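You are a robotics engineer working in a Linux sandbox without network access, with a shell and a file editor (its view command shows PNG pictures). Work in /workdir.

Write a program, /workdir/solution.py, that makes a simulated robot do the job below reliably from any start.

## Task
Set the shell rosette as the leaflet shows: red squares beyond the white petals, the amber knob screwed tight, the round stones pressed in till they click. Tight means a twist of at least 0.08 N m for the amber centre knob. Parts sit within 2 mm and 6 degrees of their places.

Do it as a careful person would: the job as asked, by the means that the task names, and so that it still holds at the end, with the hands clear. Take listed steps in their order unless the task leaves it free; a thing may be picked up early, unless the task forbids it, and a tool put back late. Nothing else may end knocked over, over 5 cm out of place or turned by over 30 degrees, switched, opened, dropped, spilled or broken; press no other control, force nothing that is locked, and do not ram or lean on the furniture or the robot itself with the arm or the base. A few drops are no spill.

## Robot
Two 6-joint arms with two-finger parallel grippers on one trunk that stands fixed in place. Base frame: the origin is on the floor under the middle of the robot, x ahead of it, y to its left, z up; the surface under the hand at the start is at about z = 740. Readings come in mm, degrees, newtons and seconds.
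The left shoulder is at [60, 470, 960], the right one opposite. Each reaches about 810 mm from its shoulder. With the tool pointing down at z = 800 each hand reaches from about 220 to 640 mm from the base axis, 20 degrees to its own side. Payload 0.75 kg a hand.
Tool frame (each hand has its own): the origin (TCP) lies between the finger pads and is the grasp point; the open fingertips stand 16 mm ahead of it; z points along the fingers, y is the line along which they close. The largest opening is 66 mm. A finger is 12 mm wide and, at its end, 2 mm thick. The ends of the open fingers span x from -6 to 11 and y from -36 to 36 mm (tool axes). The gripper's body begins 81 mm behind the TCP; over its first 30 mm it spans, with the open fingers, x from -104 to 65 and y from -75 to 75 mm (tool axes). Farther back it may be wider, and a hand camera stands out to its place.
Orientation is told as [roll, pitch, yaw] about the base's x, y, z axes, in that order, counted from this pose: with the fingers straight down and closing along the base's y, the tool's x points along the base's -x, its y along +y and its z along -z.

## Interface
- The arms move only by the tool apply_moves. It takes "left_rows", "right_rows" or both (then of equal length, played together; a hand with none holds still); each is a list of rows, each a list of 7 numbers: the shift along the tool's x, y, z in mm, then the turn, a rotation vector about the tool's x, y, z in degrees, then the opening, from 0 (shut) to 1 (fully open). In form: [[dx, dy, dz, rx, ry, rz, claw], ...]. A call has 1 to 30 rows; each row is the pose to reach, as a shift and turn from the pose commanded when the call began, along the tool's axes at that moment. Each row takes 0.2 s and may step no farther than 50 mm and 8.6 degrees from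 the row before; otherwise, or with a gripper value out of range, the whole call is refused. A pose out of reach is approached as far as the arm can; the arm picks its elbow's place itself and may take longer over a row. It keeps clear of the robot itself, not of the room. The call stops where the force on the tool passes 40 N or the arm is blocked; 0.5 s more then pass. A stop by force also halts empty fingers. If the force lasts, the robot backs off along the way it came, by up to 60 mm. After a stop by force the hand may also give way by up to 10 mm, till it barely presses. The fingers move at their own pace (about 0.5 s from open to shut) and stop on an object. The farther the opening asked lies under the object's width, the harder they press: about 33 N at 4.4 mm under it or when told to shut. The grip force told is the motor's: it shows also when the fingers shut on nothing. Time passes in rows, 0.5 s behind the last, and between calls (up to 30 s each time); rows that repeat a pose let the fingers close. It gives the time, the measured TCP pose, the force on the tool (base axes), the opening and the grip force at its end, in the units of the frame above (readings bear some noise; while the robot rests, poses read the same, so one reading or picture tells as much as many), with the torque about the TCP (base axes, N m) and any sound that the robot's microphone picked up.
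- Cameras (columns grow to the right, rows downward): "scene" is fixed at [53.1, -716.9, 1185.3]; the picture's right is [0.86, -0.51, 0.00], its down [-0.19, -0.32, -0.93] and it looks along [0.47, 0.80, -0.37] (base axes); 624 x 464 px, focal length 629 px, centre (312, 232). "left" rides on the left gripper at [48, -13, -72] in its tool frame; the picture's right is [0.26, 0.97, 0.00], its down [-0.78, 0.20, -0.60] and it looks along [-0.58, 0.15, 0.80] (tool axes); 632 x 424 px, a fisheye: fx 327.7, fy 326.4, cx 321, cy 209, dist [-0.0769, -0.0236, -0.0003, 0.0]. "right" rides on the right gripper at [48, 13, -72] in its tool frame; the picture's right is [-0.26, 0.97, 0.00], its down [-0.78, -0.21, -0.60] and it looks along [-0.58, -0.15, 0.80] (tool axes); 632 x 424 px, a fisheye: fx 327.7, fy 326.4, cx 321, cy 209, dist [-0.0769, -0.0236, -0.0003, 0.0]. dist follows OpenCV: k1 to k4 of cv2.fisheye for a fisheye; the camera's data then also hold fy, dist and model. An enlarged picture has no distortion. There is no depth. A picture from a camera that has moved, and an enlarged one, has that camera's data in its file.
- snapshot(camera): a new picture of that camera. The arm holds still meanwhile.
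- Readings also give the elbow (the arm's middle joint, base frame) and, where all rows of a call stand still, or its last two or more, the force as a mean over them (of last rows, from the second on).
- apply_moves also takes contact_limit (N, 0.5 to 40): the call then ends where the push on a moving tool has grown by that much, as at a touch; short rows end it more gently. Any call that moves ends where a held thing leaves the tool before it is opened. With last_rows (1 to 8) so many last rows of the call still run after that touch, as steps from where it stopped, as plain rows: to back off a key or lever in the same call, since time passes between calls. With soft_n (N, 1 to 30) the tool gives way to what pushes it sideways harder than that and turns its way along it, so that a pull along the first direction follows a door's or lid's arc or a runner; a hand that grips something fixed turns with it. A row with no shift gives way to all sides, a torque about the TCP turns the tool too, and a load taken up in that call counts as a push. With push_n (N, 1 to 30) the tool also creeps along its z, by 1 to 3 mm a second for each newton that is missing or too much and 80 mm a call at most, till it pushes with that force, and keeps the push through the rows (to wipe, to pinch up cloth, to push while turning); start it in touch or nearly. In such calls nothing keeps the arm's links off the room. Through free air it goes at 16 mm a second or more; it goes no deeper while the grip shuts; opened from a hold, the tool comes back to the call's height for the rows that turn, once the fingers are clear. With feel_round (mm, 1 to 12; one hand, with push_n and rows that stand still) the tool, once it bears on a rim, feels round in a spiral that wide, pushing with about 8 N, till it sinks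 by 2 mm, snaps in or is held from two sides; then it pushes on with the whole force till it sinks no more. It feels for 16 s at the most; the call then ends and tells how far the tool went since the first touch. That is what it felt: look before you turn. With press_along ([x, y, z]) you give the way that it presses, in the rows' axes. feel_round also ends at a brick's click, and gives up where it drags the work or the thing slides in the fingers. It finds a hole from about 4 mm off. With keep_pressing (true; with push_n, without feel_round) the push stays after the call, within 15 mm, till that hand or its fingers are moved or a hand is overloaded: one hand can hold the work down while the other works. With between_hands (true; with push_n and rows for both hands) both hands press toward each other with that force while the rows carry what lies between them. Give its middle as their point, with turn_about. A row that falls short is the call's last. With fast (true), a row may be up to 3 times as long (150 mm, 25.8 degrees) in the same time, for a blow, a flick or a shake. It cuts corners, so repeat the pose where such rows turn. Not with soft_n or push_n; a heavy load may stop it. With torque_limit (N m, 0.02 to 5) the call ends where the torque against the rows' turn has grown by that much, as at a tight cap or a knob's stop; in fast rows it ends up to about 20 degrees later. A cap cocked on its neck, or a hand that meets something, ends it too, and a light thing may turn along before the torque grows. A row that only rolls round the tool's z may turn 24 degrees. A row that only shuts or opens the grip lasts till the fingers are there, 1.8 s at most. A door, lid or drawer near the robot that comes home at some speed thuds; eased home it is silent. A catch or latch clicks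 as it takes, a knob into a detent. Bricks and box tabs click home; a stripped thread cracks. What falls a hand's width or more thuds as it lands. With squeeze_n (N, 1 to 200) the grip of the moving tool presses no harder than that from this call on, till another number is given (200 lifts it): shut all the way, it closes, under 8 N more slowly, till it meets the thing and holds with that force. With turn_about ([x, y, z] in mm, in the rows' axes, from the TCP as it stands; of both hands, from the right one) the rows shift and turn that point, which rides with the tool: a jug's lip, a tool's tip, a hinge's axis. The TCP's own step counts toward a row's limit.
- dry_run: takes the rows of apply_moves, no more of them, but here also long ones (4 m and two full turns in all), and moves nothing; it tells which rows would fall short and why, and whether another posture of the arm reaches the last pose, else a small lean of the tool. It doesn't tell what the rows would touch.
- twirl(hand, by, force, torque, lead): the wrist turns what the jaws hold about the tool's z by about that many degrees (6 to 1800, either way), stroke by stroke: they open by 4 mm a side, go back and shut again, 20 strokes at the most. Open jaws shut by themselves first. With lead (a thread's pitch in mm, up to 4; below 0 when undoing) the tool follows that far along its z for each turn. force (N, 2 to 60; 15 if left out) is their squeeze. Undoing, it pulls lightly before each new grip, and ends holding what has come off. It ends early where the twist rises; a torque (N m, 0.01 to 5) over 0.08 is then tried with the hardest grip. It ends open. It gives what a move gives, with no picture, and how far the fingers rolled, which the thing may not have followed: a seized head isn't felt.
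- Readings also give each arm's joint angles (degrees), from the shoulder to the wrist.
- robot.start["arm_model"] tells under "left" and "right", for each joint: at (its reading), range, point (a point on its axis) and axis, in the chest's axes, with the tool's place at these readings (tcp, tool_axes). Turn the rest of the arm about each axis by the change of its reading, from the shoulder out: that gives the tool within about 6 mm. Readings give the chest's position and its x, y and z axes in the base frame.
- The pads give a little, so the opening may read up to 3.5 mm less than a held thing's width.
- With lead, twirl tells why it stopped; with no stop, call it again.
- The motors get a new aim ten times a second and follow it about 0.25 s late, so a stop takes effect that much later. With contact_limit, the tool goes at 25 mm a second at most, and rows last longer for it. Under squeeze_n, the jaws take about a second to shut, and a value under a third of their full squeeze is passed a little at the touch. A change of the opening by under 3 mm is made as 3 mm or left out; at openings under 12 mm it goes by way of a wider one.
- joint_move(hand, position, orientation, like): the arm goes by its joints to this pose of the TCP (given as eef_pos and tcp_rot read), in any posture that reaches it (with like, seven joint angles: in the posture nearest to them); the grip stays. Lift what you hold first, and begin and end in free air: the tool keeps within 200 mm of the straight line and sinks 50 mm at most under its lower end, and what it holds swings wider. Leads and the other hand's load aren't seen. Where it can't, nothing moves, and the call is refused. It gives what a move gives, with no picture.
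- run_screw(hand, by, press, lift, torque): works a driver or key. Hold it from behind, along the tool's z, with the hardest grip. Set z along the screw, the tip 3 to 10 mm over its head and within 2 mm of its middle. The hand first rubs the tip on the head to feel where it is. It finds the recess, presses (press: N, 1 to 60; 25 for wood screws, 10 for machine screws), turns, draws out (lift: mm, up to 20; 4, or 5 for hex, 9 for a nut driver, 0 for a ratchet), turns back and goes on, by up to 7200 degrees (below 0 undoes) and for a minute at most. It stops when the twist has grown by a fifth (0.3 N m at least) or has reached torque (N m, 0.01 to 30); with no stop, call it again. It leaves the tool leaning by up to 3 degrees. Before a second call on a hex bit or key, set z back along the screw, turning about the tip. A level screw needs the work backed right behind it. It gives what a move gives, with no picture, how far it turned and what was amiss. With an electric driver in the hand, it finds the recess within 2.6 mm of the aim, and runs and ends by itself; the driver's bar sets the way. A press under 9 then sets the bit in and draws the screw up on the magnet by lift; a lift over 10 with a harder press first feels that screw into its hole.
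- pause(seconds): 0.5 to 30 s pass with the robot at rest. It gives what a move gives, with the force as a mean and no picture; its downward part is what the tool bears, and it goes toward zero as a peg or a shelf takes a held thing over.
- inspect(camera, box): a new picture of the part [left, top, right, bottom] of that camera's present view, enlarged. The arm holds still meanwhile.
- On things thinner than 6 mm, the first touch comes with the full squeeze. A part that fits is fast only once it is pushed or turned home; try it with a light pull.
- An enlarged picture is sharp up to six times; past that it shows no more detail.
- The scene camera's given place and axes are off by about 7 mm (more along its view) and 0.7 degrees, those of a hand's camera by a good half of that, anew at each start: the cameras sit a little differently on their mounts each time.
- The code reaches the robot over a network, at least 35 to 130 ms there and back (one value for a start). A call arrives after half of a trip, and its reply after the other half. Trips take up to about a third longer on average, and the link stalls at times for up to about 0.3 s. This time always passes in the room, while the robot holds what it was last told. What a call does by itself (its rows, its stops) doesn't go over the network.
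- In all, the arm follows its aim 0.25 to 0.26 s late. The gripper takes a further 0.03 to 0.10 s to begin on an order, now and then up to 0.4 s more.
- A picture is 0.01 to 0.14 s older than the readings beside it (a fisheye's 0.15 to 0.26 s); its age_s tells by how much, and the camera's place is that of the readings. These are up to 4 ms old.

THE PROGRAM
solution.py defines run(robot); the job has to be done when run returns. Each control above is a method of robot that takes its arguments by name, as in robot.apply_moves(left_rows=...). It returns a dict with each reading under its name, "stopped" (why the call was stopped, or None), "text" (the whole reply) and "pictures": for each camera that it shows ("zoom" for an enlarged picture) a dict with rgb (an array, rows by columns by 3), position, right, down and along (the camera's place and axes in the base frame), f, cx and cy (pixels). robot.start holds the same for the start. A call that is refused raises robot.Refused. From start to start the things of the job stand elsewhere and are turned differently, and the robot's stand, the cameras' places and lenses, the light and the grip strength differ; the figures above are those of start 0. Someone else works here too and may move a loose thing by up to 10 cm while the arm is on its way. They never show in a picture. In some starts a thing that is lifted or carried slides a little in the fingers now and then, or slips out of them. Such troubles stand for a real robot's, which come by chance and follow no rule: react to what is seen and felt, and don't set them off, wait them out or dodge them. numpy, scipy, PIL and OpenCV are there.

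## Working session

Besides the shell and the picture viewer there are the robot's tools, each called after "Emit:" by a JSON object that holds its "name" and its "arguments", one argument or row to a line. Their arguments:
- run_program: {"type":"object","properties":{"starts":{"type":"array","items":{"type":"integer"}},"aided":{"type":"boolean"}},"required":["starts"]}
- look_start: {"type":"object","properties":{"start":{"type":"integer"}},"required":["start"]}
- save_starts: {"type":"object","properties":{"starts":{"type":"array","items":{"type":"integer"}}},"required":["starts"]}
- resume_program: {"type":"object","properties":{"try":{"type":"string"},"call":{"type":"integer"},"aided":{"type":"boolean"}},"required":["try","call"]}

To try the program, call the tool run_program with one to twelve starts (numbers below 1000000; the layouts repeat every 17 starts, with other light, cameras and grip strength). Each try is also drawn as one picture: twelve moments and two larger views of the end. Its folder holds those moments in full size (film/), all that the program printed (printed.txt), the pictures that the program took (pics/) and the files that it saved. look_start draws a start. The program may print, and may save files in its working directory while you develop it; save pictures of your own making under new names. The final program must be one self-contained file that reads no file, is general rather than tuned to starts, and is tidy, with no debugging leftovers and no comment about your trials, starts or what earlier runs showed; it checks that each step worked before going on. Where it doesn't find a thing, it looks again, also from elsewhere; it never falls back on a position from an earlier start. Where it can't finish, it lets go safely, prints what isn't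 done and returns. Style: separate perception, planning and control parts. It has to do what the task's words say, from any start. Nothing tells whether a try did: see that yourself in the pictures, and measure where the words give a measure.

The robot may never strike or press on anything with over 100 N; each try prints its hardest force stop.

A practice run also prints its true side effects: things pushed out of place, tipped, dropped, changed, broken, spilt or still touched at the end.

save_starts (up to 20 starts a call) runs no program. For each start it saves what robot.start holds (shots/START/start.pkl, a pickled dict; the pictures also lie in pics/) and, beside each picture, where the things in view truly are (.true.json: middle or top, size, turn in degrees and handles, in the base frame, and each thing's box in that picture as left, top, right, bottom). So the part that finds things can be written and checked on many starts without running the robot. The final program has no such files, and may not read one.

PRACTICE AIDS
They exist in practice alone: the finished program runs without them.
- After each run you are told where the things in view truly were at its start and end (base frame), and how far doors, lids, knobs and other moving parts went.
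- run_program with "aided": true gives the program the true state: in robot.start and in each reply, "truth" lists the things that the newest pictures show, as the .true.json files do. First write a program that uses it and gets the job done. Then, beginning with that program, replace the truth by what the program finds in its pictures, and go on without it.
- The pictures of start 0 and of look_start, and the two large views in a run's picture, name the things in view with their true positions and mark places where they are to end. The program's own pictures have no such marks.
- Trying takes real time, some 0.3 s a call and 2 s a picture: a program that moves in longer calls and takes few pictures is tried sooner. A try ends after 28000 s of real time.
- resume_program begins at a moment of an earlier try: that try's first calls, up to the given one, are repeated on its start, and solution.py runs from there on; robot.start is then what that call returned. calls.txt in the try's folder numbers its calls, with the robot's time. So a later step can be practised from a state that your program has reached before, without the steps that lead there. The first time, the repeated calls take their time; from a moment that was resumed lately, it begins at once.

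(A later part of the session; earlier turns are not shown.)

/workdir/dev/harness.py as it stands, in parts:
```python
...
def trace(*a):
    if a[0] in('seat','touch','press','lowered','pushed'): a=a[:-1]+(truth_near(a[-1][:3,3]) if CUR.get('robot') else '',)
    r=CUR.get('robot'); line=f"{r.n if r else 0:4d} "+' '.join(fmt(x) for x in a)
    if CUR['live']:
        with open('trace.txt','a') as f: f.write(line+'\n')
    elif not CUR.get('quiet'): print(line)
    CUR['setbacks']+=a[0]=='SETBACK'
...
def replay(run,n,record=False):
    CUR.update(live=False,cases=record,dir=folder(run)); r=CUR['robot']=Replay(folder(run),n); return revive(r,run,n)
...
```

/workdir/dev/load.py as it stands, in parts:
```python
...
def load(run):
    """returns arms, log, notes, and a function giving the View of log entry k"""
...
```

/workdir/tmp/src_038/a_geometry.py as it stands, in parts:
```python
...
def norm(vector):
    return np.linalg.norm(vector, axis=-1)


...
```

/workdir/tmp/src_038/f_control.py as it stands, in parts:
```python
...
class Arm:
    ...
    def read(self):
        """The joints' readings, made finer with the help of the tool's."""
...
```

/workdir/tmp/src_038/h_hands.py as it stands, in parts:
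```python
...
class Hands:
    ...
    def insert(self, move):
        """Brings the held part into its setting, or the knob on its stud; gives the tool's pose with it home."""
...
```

```bash
cd /workdir && cat dev/tr.py; for w in teal plaque blue white; do echo $w; python3 dev/tr.py 039_start67 $w 0 20 39 60 89 95 ; done; grep -n "def calibrate" -A48 src/*.py | grep -v g_scout | cut -c1-170; head -30 runs/039_start67/trace.txt | cut -c1-200
```

```text
"""truth of the things of a colour at some calls: tr.py RUN word n n n"""
from harness import *
L=pickle.load(open(folder(sys.argv[1])+'/log.pkl','rb'))[0]
for n in map(int,sys.argv[3:]):
    while not L[n][2].get('truth'): n+=1
    print(n,L[n][0],[(t['centre'],t['yaw'],t['tilt']) for t in L[n][2]['truth'] if any(w in t['name'] for w in sys.argv[2].split(','))])
teal
plaque
blue
white
src/c_plaque.py:174:def calibrate(arms, sightings):
src/c_plaque.py-175-    """Fits each arm's joint errors, camera mount and stand.
src/c_plaque.py-176-
src/c_plaque.py-177-    A sighting is an arm, its joint readings and the plaque's pose as its camera saw it. The plaque
src/c_plaque.py-178-    lies level, and sightings close in time agree about it unless it was moved between them. Edges
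src/c_plaque.py-179-    of the fingertips, where an arm has seen them, tie its camera to its tool.
src/c_plaque.py-180-    """
src/c_plaque.py-181-    spread = np.r_[1.5, 0.5, 0.5, 4, 1.5, 3, 4, 4, 6, 0.5, 0.5, 0.5, 1, 1, 2]
src/c_plaque.py-182-    owners = np.array([arms.index(sighting[0]) for sighting in sightings])
src/c_plaque.py-183-    readings, seen = (np.array([sighting[k] for sighting in sightings]) for k in (1, 2))
src/c_plaque.py-184-
src/c_plaque.py-185-    def misses(values, softness):
src/c_plaque.py-186-        plaques, rows = np.zeros_like(seen), []
src/c_plaque.py-187-        for k, (arm, errors) in enumerate(zip(arms, values.reshape(len(arms), -1))):
src/c_plaque.py-188-            eye, own = nudged(arm.mount, errors[6:12]), owners == k
src/c_plaque.py-189-            tools = shifted(arm.kinematics.pose(readings[own] + errors[:6]), errors[12:])
src/c_plaque.py-190-            plaques[own] = tools @ eye @ seen[own]
src/c_plaque.py-191-            points, normals = arm.finger_edges
src/c_plaque.py-192-            rows.append(0.6 * (put(inv(eye), points) * normals).sum(1, keepdims=True))
src/c_plaque.py-193-        rows += [plaques[:, 2, 3:] - RIM_Z, 150 * plaques[:, :2, 2]]
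src/c_plaque.py-194-        for lag in (1, 2, 3):
src/c_plaque.py-195-            rows.append(((plaques[lag:] - plaques[:-lag])[:, :2, ::3] * [80, 0.5]).reshape(-1, 4))
src/c_plaque.py-196-        sizes = [norm(row)[:, None] / softness + 1e-9 for row in rows]
src/c_plaque.py-197-        softened = [(row * np.sqrt(np.log1p(size ** 2)) / size).ravel() for row, size in zip(rows, sizes)]
src/c_plaque.py-198-        return np.concatenate([0.3 * values / np.tile(spread, len(arms)), *softened])
src/c_plaque.py-199-
src/c_plaque.py-200-    values = np.concatenate([arm.errors for arm in arms])
src/c_plaque.py-201-    for softness in (6, 2, 0.7):
src/c_plaque.py-202-        values = optimize.least_squares(misses, values, args=(softness,), max_nfev=15).x
src/c_plaque.py-203-    for arm, errors in zip(arms, values.reshape(len(arms), -1)):
src/c_plaque.py-204-        arm.errors = errors
--
  39 calibrated left 10 10 [-0.0 -0.3 -0.3 -4.2 0.2 0.5 -0.3 2.0 0.6 -0.2 -0.4 0.1 0.0 0.0 -1.0]
  89 calibrated right 10 10 [-1.7 0.4 -0.6 -0.5 -2.4 0.1 -0.2 -4.4 -4.2 -0.0 -0.5 -0.2 -0.1 -0.6 1.0]
  95 stock teal [417.0 83.6 757.7]
  95 stock teal [415.6 46.9 757.7]
  95 stock blue [523.9 -193.6 757.7]
  95 stock blue [494.8 -234.9 757.7]
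  95 stock teal [375.6 -115.3 757.7]
  95 stock pink [468.0 201.3 757.7]
  95 stock teal [419.7 137.9 757.7]
  95 stock white [451.9 303.1 757.7]
  95 stock pink [539.0 204.2 757.7]
  95 stock red [431.2 -287.0 757.7]
  95 stock white [537.0 280.6 757.7]
  95 stock red [606.8 -298.5 757.7]
  95 stock red [576.8 -361.3 757.7]
  95 stock teal [413.2 4.5 757.7]
  95 stock teal [396.6 185.5 757.7]
  95 stock blue [610.3 -186.0 757.7]
  95 stock amber [373.1 -246.7 764.1]
  95 stock pink [477.4 158.4 757.7]
  95 stock white [608.1 231.3 757.7]
  95 station [-56.0 96.0 0.0]
  95 ==== teal [417.0 83.6 757.7] 0 0
  99 measure teal 1 0.91 0.36 [418.1 81.1 748.7] [0.0 0.0 1.0] 0.00
  99 plan left False tilt 0.00 0.00
 101 pick refit [-0.2 -0.1 0.3 0.0 0.0 -0.1] 0.92
 102 settled 0 [0.1 0.5 0.0] -0.20
 104 settled 2 [-0.6 -0.5 0.0] -1.32
 105 shut 19.50 20.90 [-1.6 0.9 -1.5]
 108 in hand [0.9 0.1 -0.4 0.0 -0.0 0.0] 0.89Traceback (most recent call last):
  File "/workdir/dev/tr.py", line 5, in <module>
    while not L[n][2].get('truth'): n+=1
              ~^^^
KeyError: 0
Traceback (most recent call last):
  File "/workdir/dev/tr.py", line 5, in <module>
    while not L[n][2].get('truth'): n+=1
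              ~^^^
KeyError: 0
Traceback (most recent call last):
  File "/workdir/dev/tr.py", line 5, in <module>
    while not L[n][2].get('truth'): n+=1
              ~^^^
KeyError: 0
Traceback (most recent call last):
  File "/workdir/dev/tr.py", line 5, in <module>
    while not L[n][2].get('truth'): n+=1
              ~^^^
KeyError: 0
```

```bash
cd /workdir && for w in teal plaque blue white; do echo $w; python3 dev/tr.py 039_start67 $w 1 10 20 30 39 50 60 70 89 95 | cut -c1-220; done; cat > /tmp/q.py <<'E'
import sys; sys.path.insert(0,'/workdir/dev')
from harness import *
globals().update({k:v for k,v in M.items() if not k.startswith('__')})
job=replay('039_start67',95); print(job.bench.plaque[:3,3],job.bench.mat[:3,3],job.bench.mat_half)
E
python3 /tmp/q.py; ls runs/039_start67/ck | sort -n | head -3
```

```text
teal
1 joint_move [([372.0, 163.0, 757.0], -90.0, 0), ([391.0, 114.0, 757.0], -19.0, 0), ([386.0, 58.0, 757.0], -27.0, 0)]
10 apply_moves [([372.0, 163.0, 757.0], -90.0, 0), ([391.0, 114.0, 757.0], -19.0, 0), ([386.0, 58.0, 757.0], -27.0, 0)]
20 apply_moves [([372.0, 163.0, 757.0], -90.0, 0), ([391.0, 114.0, 757.0], -19.0, 0), ([386.0, 58.0, 757.0], -27.0, 0)]
30 inspect [([372.0, 163.0, 757.0], -90.0, 0), ([391.0, 114.0, 757.0], -19.0, 0), ([386.0, 58.0, 757.0], -27.0, 0)]
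39 inspect [([372.0, 163.0, 757.0], -90.0, 0), ([391.0, 114.0, 757.0], -19.0, 0), ([386.0, 58.0, 757.0], -27.0, 0)]
50 inspect [([372.0, 163.0, 757.0], -90.0, 0), ([391.0, 114.0, 757.0], -19.0, 0), ([386.0, 58.0, 757.0], -27.0, 0)]
60 apply_moves [([372.0, 163.0, 757.0], -90.0, 0), ([391.0, 114.0, 757.0], -19.0, 0), ([386.0, 58.0, 757.0], -27.0, 0)]
70 apply_moves [([372.0, 163.0, 757.0], -90.0, 0), ([391.0, 114.0, 757.0], -19.0, 0), ([386.0, 58.0, 757.0], -27.0, 0)]
89 inspect [([372.0, 163.0, 757.0], -90.0, 0), ([391.0, 114.0, 757.0], -19.0, 0), ([386.0, 58.0, 757.0], -27.0, 0)]
95 inspect [([372.0, 163.0, 757.0], -90.0, 0), ([391.0, 114.0, 757.0], -19.0, 0), ([386.0, 58.0, 757.0], -27.0, 0)]
plaque
1 joint_move [([531.0, -8.0, 764.0], -90.0, 0)]
10 apply_moves [([531.0, -8.0, 764.0], -90.0, 0)]
20 apply_moves [([531.0, -8.0, 764.0], -90.0, 0)]
30 inspect [([531.0, -8.0, 764.0], -90.0, 0)]
39 inspect [([541.0, 50.0, 764.0], -90.0, 0)]
50 inspect [([541.0, 50.0, 764.0], -90.0, 0)]
60 apply_moves [([541.0, 50.0, 764.0], -90.0, 0)]
70 apply_moves [([541.0, 50.0, 764.0], -90.0, 0)]
89 inspect [([541.0, 50.0, 764.0], -90.0, 0)]
95 inspect [([541.0, 50.0, 764.0], -90.0, 0)]
blue
1 joint_move [([474.0, -221.0, 757.0], -115.0, 0), ([587.0, -168.0, 757.0], 120.0, 0), ([502.0, -179.0, 757.0], -86.0, 0)]
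10 apply_moves [([474.0, -221.0, 757.0], -115.0, 0), ([587.0, -168.0, 757.0], 120.0, 0), ([502.0, -179.0, 757.0], -86.0, 0)]
20 apply_moves [([474.0, -221.0, 757.0], -115.0, 0), ([587.0, -168.0, 757.0], 120.0, 0), ([502.0, -179.0, 757.0], -86.0, 0)]
30 inspect [([474.0, -221.0, 757.0], -115.0, 0), ([587.0, -168.0, 757.0], 120.0, 0), ([502.0, -179.0, 757.0], -86.0, 0)]
39 inspect [([475.0, -220.0, 757.0], -115.0, 0), ([587.0, -168.0, 757.0], 120.0, 0), ([502.0, -179.0, 757.0], -86.0, 0)]
50 inspect [([475.0, -220.0, 757.0], -115.0, 0), ([587.0, -168.0, 757.0], 120.0, 0), ([502.0, -179.0, 757.0], -86.0, 0)]
60 apply_moves [([475.0, -220.0, 757.0], -115.0, 0), ([587.0, -168.0, 757.0], 120.0, 0), ([502.0, -179.0, 757.0], -86.0, 0)]
70 apply_moves [([475.0, -220.0, 757.0], -115.0, 0), ([587.0, -168.0, 757.0], 120.0, 0), ([502.0, -179.0, 757.0], -86.0, 0)]
89 inspect [([475.0, -220.0, 757.0], -115.0, 0), ([587.0, -168.0, 757.0], 120.0, 0), ([502.0, -179.0, 757.0], -86.0, 0)]
95 inspect [([475.0, -220.0, 757.0], -115.0, 0), ([587.0, -168.0, 757.0], 120.0, 0), ([502.0, -179.0, 757.0], -86.0, 0)]
white
1 joint_move [([517.0, 247.0, 757.0], 5.0, 0), ([438.0, 275.0, 757.0], 113.0, 0), ([583.0, 191.0, 757.0], -149.0, 0)]
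10 apply_moves [([517.0, 247.0, 757.0], 5.0, 0), ([438.0, 275.0, 757.0], 113.0, 0), ([583.0, 191.0, 757.0], -149.0, 0)]
20 apply_moves [([517.0, 247.0, 757.0], 5.0, 0), ([438.0, 275.0, 757.0], 113.0, 0), ([583.0, 191.0, 757.0], -149.0, 0)]
30 inspect [([517.0, 247.0, 757.0], 5.0, 0), ([438.0, 275.0, 757.0], 113.0, 0), ([583.0, 191.0, 757.0], -149.0, 0)]
39 inspect [([517.0, 247.0, 757.0], 5.0, 0), ([438.0, 275.0, 757.0], 113.0, 0), ([583.0, 191.0, 757.0], -149.0, 0)]
50 inspect [([517.0, 247.0, 757.0], 5.0, 0), ([438.0, 275.0, 757.0], 113.0, 0), ([583.0, 191.0, 757.0], -149.0, 0)]
60 apply_moves [([517.0, 247.0, 757.0], 5.0, 0), ([438.0, 275.0, 757.0], 113.0, 0), ([583.0, 191.0, 757.0], -149.0, 0)]
70 apply_moves [([517.0, 247.0, 757.0], 5.0, 0), ([438.0, 275.0, 757.0], 113.0, 0), ([583.0, 191.0, 757.0], -149.0, 0)]
89 inspect [([517.0, 247.0, 757.0], 5.0, 0), ([438.0, 275.0, 757.0], 113.0, 0), ([583.0, 191.0, 757.0], -149.0, 0)]
95 inspect [([517.0, 247.0, 757.0], 5.0, 0), ([438.0, 275.0, 757.0], 113.0, 0), ([583.0, 191.0, 757.0], -149.0, 0)]
[568.4  33.9 775. ] [520.7   2.4 750. ] [174.7 341. ]
start.pkl
95.pkl
113.pkl
```

```bash
cd /workdir && cat > /tmp/q.py <<'E'
import sys; sys.path.insert(0,'/workdir/dev')
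from harness import *
globals().update({k:v for k,v in M.items() if not k.startswith('__')})
for d in sorted(glob.glob('runs/03[6-9]*')):
    run=d.split('/')[1]
    try:
        L=pickle.load(open(d+'/log.pkl','rb'))[0]
        n0=min(int(f[:-4]) for f in os.listdir(d+'/ck') if f[0].isdigit())
    except Exception as e: print(run,'-'); continue
    P={}; last=None; moves=[]; state={}
    for n in sorted(L):
        for t in L[n][2].get('truth') or []:
            if 'plaque' in t['name']:
                c=np.array(t['centre'][:2])
                if n<=n0: last=c
                if 'p' in state and norm(c-state['p'])>6 and n<=n0: moves.append((n,(c-state['p']).tolist()))
                state['p']=c
    if last is None: print(run,'no truth'); continue
    try: job=replay(run,n0)
    except Exception as e: print(run,'ERR',e); continue
    cal=[l.split()[0] for l in open(d+'/trace.txt') if 'calibrated' in l]
    print(run,cal,n0,moves,'err',(job.bench.plaque[:2,3]-last).round(1),[a.errors[[0,3,5]].round(1).tolist() for a in job.arms])
E
python3 /tmp/q.py
```

```text
036_start37 ['42', '87'] 93 [] err [-5.   0.1] [[0.5, -1.1, 0.6], [0.7, -1.7, -0.1]]
036_start41 ['39', '81'] 87 [] err [-3.4  2.2] [[-0.1, 0.6, -2.5], [0.1, 0.9, 4.5]]
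036_start43 ['41', '82'] 88 [] err [ 0.4 -2.5] [[0.2, -1.3, 0.6], [0.0, -1.1, -2.6]]
036_start46 ['41', '84'] 90 [] err [-0.  -2.4] [[0.0, -1.2, -0.3], [-1.1, 2.3, -0.4]]
036_start47 ['40', '81'] 87 [] err [ 6.5 -0.9] [[-0.4, 1.7, -1.3], [-0.4, -0.5, 1.2]]
036_start48 ['44', '88'] 94 [] err [-3.7 -0.6] [[0.2, -0.4, 1.5], [0.1, -0.9, 0.2]]
036_start49 ['40', '83'] 89 [] err [2.3 0.5] [[-0.6, 2.1, -1.1], [0.5, -1.5, 0.8]]
036_start50 ['40', '85'] 91 [] err [5.1 2.6] [[1.6, -4.2, 0.5], [0.8, -0.5, 0.2]]
036_start51 ['41', '81'] 87 [] err [0.2 1.1] [[0.1, 0.7, 0.6], [2.1, -5.8, 1.6]]
036_start52 ['38', '80'] 86 [] err [ 6. -0.] [[0.1, -0.5, 1.4], [-0.8, 2.3, 3.1]]
036_start53 ['43', '85'] 91 [] err [ 2.8 -0.8] [[-1.0, 2.3, 1.8], [-1.2, 2.4, -0.4]]
036_start54 ['43', '87'] 93 [] err [-5.2  1.3] [[0.6, -1.1, 0.5], [0.8, -1.8, -0.0]]
037_start43 no truth
038_start43 ['41', '82'] 88 [] err [ 1.  -2.4] [[0.3, -1.4, 0.6], [0.0, -1.0, -2.6]]
038_start50 ['40', '85'] 91 [] err [4.7 3.2] [[1.7, -4.2, 0.6], [0.8, -0.5, 0.2]]
038_start51 ['40', '82'] 88 [] err [-0.4  0.2] [[0.1, 0.6, 0.6], [2.0, -5.7, 1.7]]
038_start55 ['39', '81'] 87 [] err [-1.5 -3.8] [[0.4, -1.4, 1.1], [0.4, -2.8, -1.7]]
038_start56 ['42', '85'] 91 [] err [-2.7 -1.3] [[1.0, -3.2, -3.8], [-0.1, -0.6, -1.3]]
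038_start57 ['41', '83'] 89 [] err [ 5.4 -4.5] [[-2.4, 4.9, 1.9], [-0.0, -1.9, 4.0]]
038_start58 ['41', '83'] 89 [] err [-3.1  1.3] [[-0.1, 0.5, -2.5], [0.0, 1.0, 4.4]]
038_start59 ['41', '82'] 88 [] err [-5.4  1.5] [[0.3, -0.3, 0.5], [-0.1, -0.2, -1.1]]
038_start60 ['38', '78'] 84 [] err [ 0.3 -3.1] [[0.2, -1.3, 0.5], [-0.0, -1.0, -2.7]]
038_start61 ['42', '83'] 89 [] err [0.3 0.7] [[0.2, 0.6, -0.8], [1.1, -3.5, 0.5]]
038_start62 ['42', '82'] 88 [] err [-1.5 -3.5] [[-0.3, -0.3, -3.4], [1.5, -5.3, 2.4]]
038_start63 ['42', '86'] 92 [] err [ 0.5 -2.5] [[0.0, -1.2, -0.4], [-1.1, 2.3, -0.4]]
039_start62 ['42', '82'] 88 [] err [-1.2 -3.7] [[-0.2, -0.3, -3.4], [1.5, -5.3, 2.4]]
039_start64 ['40', '81'] 87 [] err [ 6.4 -0.7] [[-0.4, 1.7, -1.3], [-0.3, -0.6, 1.3]]
039_start65 ['44', '86'] 92 [] err [-4.4 -1. ] [[0.1, -0.4, 1.3], [0.2, -0.9, 0.2]]
039_start66 ['40', '84'] 90 [] err [3.  0.9] [[-0.6, 2.1, -1.2], [0.5, -1.5, 0.7]]
039_start67 ['39', '89'] 95 [(33, [10.0, 58.0])] err [ 27.4 -16.1] [[5.5, -4.2, 0.6], [-1.7, -0.5, 0.1]]
039_start68 ['39', '81'] 87 [] err [-0.9  0.6] [[0.0, 0.6, 0.6], [2.1, -5.8, 1.7]]
039_start69 ['39', '83'] 89 [] err [6.2 0.1] [[0.1, -0.4, 1.3], [-0.8, 2.2, 3.2]]
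039_start70 ['42', '83'] 89 [] err [ 2.1 -1. ] [[-1.1, 2.2, 1.8], [-1.1, 2.4, -0.4]]
039_start71 ['41', '85'] 91 [] err [-4.3  0.9] [[0.6, -1.1, 0.5], [0.7, -1.7, -0.2]]
039_start72 ['39', '81'] 87 [] err [-1.7 -4.1] [[0.3, -1.4, 1.1], [0.3, -2.8, -1.8]]
039_start73 ['43', '86'] 92 [] err [-2.4 -2. ] [[1.0, -3.2, -3.7], [-0.2, -0.7, -1.1]]
039_start74 ['42', '83'] 89 [] err [ 4.2 -5.6] [[-2.5, 4.9, 1.9], [0.0, -1.9, 4.2]]
```

```bash
cd /workdir && cat > dev/t40.py <<'E'
"""what made the round stones click"""
import sys,glob,re,collections
C=collections.Counter(); rows=[]
for pat in sys.argv[1:]:
  for d in sorted(glob.glob(f'runs/{pat}*')):
    try: lines=open(d+'/trace.txt').read().split('\n')
    except: continue
    stage=None; npress=0; ev=[]
    for i,l in enumerate(lines):
        w=l.split()
        if len(w)<2: continue
        if w[1]=='====' and w[2] in('teal','blue'): stage='insert'; npress=0; col=w[2]
        elif w[1]=='====' and w[2]=='press': npress+=1; stage=f'press{npress}'; touch=0
        elif w[1]=='====': stage=None
        elif stage is None: continue
        elif w[1]=='touch': touch+=1
        elif w[1]=='held': stage='after held '+w[3]
        elif w[1]=='!!' and ('snap' in l or 'click' in l):
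            nx=lines[i+1].split()
            if nx and nx[0]==w[0]: k=' '.join(nx[1:4] if nx[1]=='held' else nx[1:3] if nx[1]=='press' else nx[1:2])
            else: k='(other call)'
            key=(f'{stage} touch{touch}' if stage.startswith('press') else stage if k=='(other call)' else 'in hand',k); C[key]+=1
for k,v in sorted(C.items()): print(v,k)
print(sum(C.values()))
E
python3 dev/t40.py 036 038 039; grep -n "ROUND\|TIP =\|FINGER\|RIM_HEIGHT =" src/a_geometry.py src/b_models.py | head -20
```

```text
14 ('after held 13', '(other call)')
2 ('after held 8', '(other call)')
37 ('in hand', 'held press 13')
48 ('in hand', 'held press 8')
2 ('in hand', 'pushed')
1 ('press1 touch1', '(other call)')
63 ('press1 touch1', 'press 10')
28 ('press1 touch1', 'press 16')
8 ('press1 touch1', 'press 21')
5 ('press1 touch2', 'press 10')
1 ('press1 touch2', 'press 21')
1 ('press2 touch1', 'press 10')
1 ('press2 touch2', 'press 10')
1 ('press2 touch2', 'press 16')
1 ('press3 touch2', 'press 10')
213
src/b_models.py:9:ROUND_ORBIT, SQUARE_ORBIT = 76.0, 82.0
src/b_models.py:34:    shapes = [(30, *outline([12.96, ROUND_ORBIT], 28)), (0, *outline(PETAL_RIM, 40)),
src/b_models.py:108:ROUND = Shape("round stone", lofted(outline([10.47], 32), STONE), 24, 6.5, [0])
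src/b_models.py:111:SHAPES = {"amber": KNOB, "white": PETAL, "pink": PETAL, "teal": ROUND, "red": SQUARE, "blue": SQUARE}
src/b_models.py:117:    orbit = {PETAL: PETAL_RIM[1], ROUND: ROUND_ORBIT, SQUARE: SQUARE_ORBIT, KNOB: 0}[shape]
src/b_models.py:127:FULL_GAP, TIP = 66.0, np.array([3.5, 0, 16])
src/b_models.py:129:FINGER_END = np.vstack([section(16, -1.46, 8.46, -0.16, 1.82), section(-20, -15.3, 17.4, 3.86, 3.86),
src/b_models.py:131:FINGER_PIECES = [np.vstack([section(16.3, -1.9, 8.9, -0.5, 2.3), section(-28, -19, 20, 4.4, 24)]),
src/b_models.py:134:FINGER_POINTS = np.array([[np.interp(z, [-48, 16], x), np.interp(z, [-48, 16], y), z]
src/b_models.py:146:    finger = FINGER_POINTS + EY * gap / 2
```

```bash
cd /workdir && grep -n "doesn't go home" runs/039_start72/trace.txt | head; awk '{print}' runs/039_start72/trace.txt | grep -v "settled\|plaque\|sync" | awk '$1>=560 && $1<=720' | cut -c1-130 | head -100
```

```text
322: 570 SETBACK the teal round stone doesn't go home
337: 596 SETBACK the teal round stone doesn't go home
352: 623 SETBACK the teal round stone doesn't go home
396: 694 SETBACK the teal round stone doesn't go home
411: 714 SETBACK the teal round stone doesn't go home
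426: 734 SETBACK the teal round stone doesn't go home
 560 press 16 [-0.7 -0.7 -0.1] 18.80 TRUE z 778 tilt 6
 561 press 21 [-0.7 -0.6 -0.3] 22.60 TRUE z 778 tilt 6
 565 touch [-0.6 -0.2 0.6] 4.80 TRUE z 778 tilt 5
 566 press 10 [-1.0 -0.7 0.3] 12.80 TRUE z 778 tilt 5
 567 press 16 [-1.1 -0.5 0.0] 18.70 TRUE z 778 tilt 5
 568 press 21 [-1.2 -0.5 -0.2] 24.40 TRUE z 778 tilt 6
 570 SETBACK the teal round stone doesn't go home
 575 ==== press right 7.50
 580 seat teal [-0.0 -0.1 0.6 0.0 -0.1 0.1] 0.83 TRUE z 778 tilt 5
 584 touch [-0.8 0.3 0.4] 3.10 TRUE z 778 tilt 5
 585 press 10 [-0.7 0.2 0.0] 15.00 TRUE z 778 tilt 5
 586 press 16 [-0.8 0.1 -0.1] 18.40 TRUE z 778 tilt 6
 587 press 21 [-0.9 0.0 -0.2] 22.70 TRUE z 778 tilt 6
 591 touch [-0.5 0.3 0.8] 3.60 TRUE z 778 tilt 6
 592 press 10 [-0.8 -0.8 0.2] 10.00 TRUE z 778 tilt 6
 593 press 16 [-0.7 -1.0 -0.1] 19.40 TRUE z 778 tilt 6
 594 press 21 [-0.9 -0.9 -0.2] 22.20 TRUE z 778 tilt 6
 596 SETBACK the teal round stone doesn't go home
 601 ==== press right 7.50
 606 seat teal [0.2 0.1 1.0 0.1 0.2 0.2] 0.83 TRUE z 779 tilt 0
 611 touch [0.4 1.0 1.3] 4.40 TRUE z 779 tilt 0
 612 press 10 [-0.4 -0.3 -0.1] 15.60 TRUE z 778 tilt 6
 613 press 16 [-0.4 -0.4 -0.2] 16.50 TRUE z 778 tilt 6
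 614 press 21 [-0.4 -0.5 -0.4] 23.10 TRUE z 778 tilt 6
 618 touch [-0.4 1.0 1.2] 3.30 TRUE z 779 tilt 0
 619 press 10 [-1.7 0.4 0.4] 10.90 TRUE z 778 tilt 5
 620 press 16 [-2.0 -0.7 0.0] 20.60 TRUE z 778 tilt 5
 621 press 21 [-1.9 -0.8 -0.2] 24.70 TRUE z 778 tilt 5
 623 SETBACK the teal round stone doesn't go home
 628 ==== teal [450.1 -18.0 776.7] 1 2
 630 measure teal 1 0.90 0.27 [450.1 -19.1 771.3] [0.0 -0.0 1.0] 0.00
 630 ==== press right 7.50
 635 seat teal [0.2 0.1 0.9 -0.4 0.1 0.0] 0.84 TRUE z 779 tilt 0
 640 touch [-0.1 0.0 1.1] 5.10 TRUE z 779 tilt 0
 641 !! snap 
 641 press 10 [-0.6 -1.0 -0.6] 11.50 TRUE z 777 tilt 3
 643 ==== teal [284.5 -81.2 757.7] 0 1
 645 measure teal 1 0.93 0.26 [282.3 -82.5 749.8] [0.0 0.0 1.0] 0.01
 645 plan left True tilt 19.99 20.00
 650 pick refit [0.7 -1.4 0.9 0.0 -0.0 0.1] 0.90
 654 shut 19.20 20.90 [0.2 -0.8 1.0]
 657 in hand [-0.1 0.0 -0.0 0.0 0.0 -0.0] 0.88
 657 as held [-43.6 53.6 57.8 -3.2 48.4 7.2] [0.1] -0.46 1.31
 660 lowered [0.5 0.4 3.6] 4.60 
 661 pushed [0.2 0.2 3.4] 8.00 
 662 held press 8 [-0.5 0.6 2.7] 9.70
 663 held press 13 [-0.6 0.8 2.6] 13.70
 666 ==== press left 12.50
 668 seat teal [0.5 -0.4 1.7 0.9 0.6 -0.0] 0.70 
 672 touch [0.1 -0.9 3.4] 5.80 
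 673 press 10 [-0.4 -0.0 3.3] 15.70 
 674 press 16 [-2.4 2.6 1.2] 17.60 
 675 press 21 [-2.2 2.5 0.9] 26.50 
 682 touch [2.0 -0.9 2.5] 9.50 
 683 press 10 [-1.5 1.8 2.0] 13.30 
 684 press 16 [-1.9 2.1 1.7] 19.00 
 685 press 21 [-1.9 2.0 1.5] 26.50 
 689 touch [0.9 -1.2 2.0] 4.40 
 690 press 10 [-0.4 0.7 1.8] 14.30 
 691 press 16 [-2.3 2.8 1.0] 20.80 
 692 press 21 [-2.1 2.7 0.8] 28.50 
 694 SETBACK the teal round stone doesn't go home
 696 ==== press left 12.50
 698 seat teal [0.1 0.0 0.7 0.0 0.1 -0.0] 0.79 
 702 touch [-0.1 -0.1 1.7] 5.10 
 703 press 10 [-0.2 0.2 1.6] 15.40 
 704 press 16 [-0.7 1.1 1.5] 17.60 
 705 press 21 [-0.8 1.0 1.4] 25.40 
 709 touch [0.9 0.2 2.3] 9.00 
 710 press 10 [-1.1 1.3 2.1] 13.40 
 711 press 16 [-0.9 1.3 1.8] 21.30 
 712 press 21 [-1.0 1.5 1.8] 21.70 
 714 SETBACK the teal round stone doesn't go home
 716 ==== press left 12.50
 718 seat teal [0.1 0.1 0.7 0.0 0.1 -0.0] 0.79 
```

```bash
cd /workdir && cat > /tmp/q.py <<'E'
import sys,glob,re,collections
C=collections.defaultdict(lambda:[0,0])
for d in sorted(glob.glob('runs/03[4-9]*')):
    try: lines=open(d+'/trace.txt').read().split('\n')
    except: continue
    col=None; cur=None; first=True
    for i,l in enumerate(lines):
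        w=l.split()
        if len(w)<3: continue
        if w[1]=='====' and w[2]=='press':
            cur=[float(w[4]),0,False] if first and col=='teal' else None; first=False
        elif w[1]=='====': col=w[2]; first=True; cur=None
        elif cur is None: continue
        elif w[1]=='touch':
            cur[1]+=1
            if cur[1]==1: C[cur[0]][0]+=1
        elif w[1]=='!!' and 'snap' in l and cur[1]==1: C[cur[0]][1]+=1; cur=None
for k in sorted(C): print(k,C[k])
E
python3 /tmp/q.py; sed -n 85,112p src/b_models.py; sed -n 122,147p src/b_models.py
```

```text
0.0 [41, 41]
2.5 [6, 6]
5.0 [18, 17]
7.5 [11, 7]
10.0 [9, 8]
12.5 [7, 4]
15.0 [18, 16]
17.5 [2, 1]
        """The pose with these axes that touches the level of the origin, with its middle above it."""
        return frame(axes, np.r_[-(axes @ self.middle)[:2], -(self.corners @ axes[2]).min()])

    def distance(self, points):
        """About how far points in the part's frame lie outside it."""
        return (points @ self.normals.T - self.levels).max(-1)

    def lean(self, pose):
        """By how much a pose leans against the nearest way of resting."""
        ups = self.rests[:, 2, :3] @ self.twins[:, :3, :3]
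        return angle_between(ups, pose[2, :3]).min()

    def upheld(self, pose):
        """The pose of a round part turned about its own axis till its y is level; others unchanged."""
        return pose @ frame(about(2, heading(pose[2, :3]))) if self.folds > 4 else pose

    def apart(self, pose, other):
        """How far the part's surface lies apart in two poses."""
        return self.distance(put(inv(pose) @ other, self.corners)).max()


STONE = domed(1.2, 10.7, 15, 0.7)
PETAL = Shape("petal", lofted(petal_ring(), STONE, -1), 1, 6.5, [-93, 93, -108.5, 108.5])
ROUND = Shape("round stone", lofted(outline([10.47], 32), STONE), 24, 6.5, [0])
SQUARE = Shape("square", lofted(square_ring(8.95, 2), STONE), 4, 6.5, [0])
KNOB = Shape("knob", lofted(outline([KNOB_WIDTH / 2], 32), domed(1.8, 19.3, 29.2, 1, 0.915)), 24, 11, [0])
SHAPES = {"amber": KNOB, "white": PETAL, "pink": PETAL, "teal": ROUND, "red": SQUARE, "blue": SQUARE}


def section(z, x_low, x_high, y_low, y_high):
    return np.array([[x, y, z] for x in (x_low, x_high) for y in (y_low, y_high)], float)


FULL_GAP, TIP = 66.0, np.array([3.5, 0, 16])
# One finger in the tool's frame, with y counted outward from half the opening.
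FINGER_END = np.vstack([section(16, -1.46, 8.46, -0.16, 1.82), section(-20, -15.3, 17.4, 3.86, 3.86),
                        section(-20, -12, 14.9, 19.3, 19.3)])
FINGER_PIECES = [np.vstack([section(16.3, -1.9, 8.9, -0.5, 2.3), section(-28, -19, 20, 4.4, 24)]),
                 np.vstack([section(-28, -19, 20, 4.4, 24), section(-48, -25, 25, 5, 38)]),
                 np.vstack([section(-48, -25, 25, 5, 38), section(-72, -25, 25, 5, 38)])]
FINGER_POINTS = np.array([[np.interp(z, [-48, 16], x), np.interp(z, [-48, 16], y), z]
                          for z in (16, 11, 4, -6, -22, -48)
                          for x in ([-25, -1.5], [0, 3.5], [25, 8.5]) for y in ([6, -0.2], [35, 1.9])])
HAND_POINTS = np.vstack([np.transpose(grid([-30, 35], [-75, -38, 0, 38, 75], [-81])),
                         np.transpose(grid([38, 66], [-28, 0, 28], [-60, -90])),
                         np.transpose(grid([-104, -70], [-25, 0, 25], [-81])),
                         np.transpose(grid([-115, 45], [-35, 35], [-125])),
                         np.transpose(grid([-40, 40], [-40, 40], [-210]))])


def hand_points(gap):
    """Points all over the hand, in the tool's frame; those of the fingers come first."""
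    finger = FINGER_POINTS + EY * gap / 2
    return np.vstack([finger, finger * [1, -1, 1], HAND_POINTS])
```

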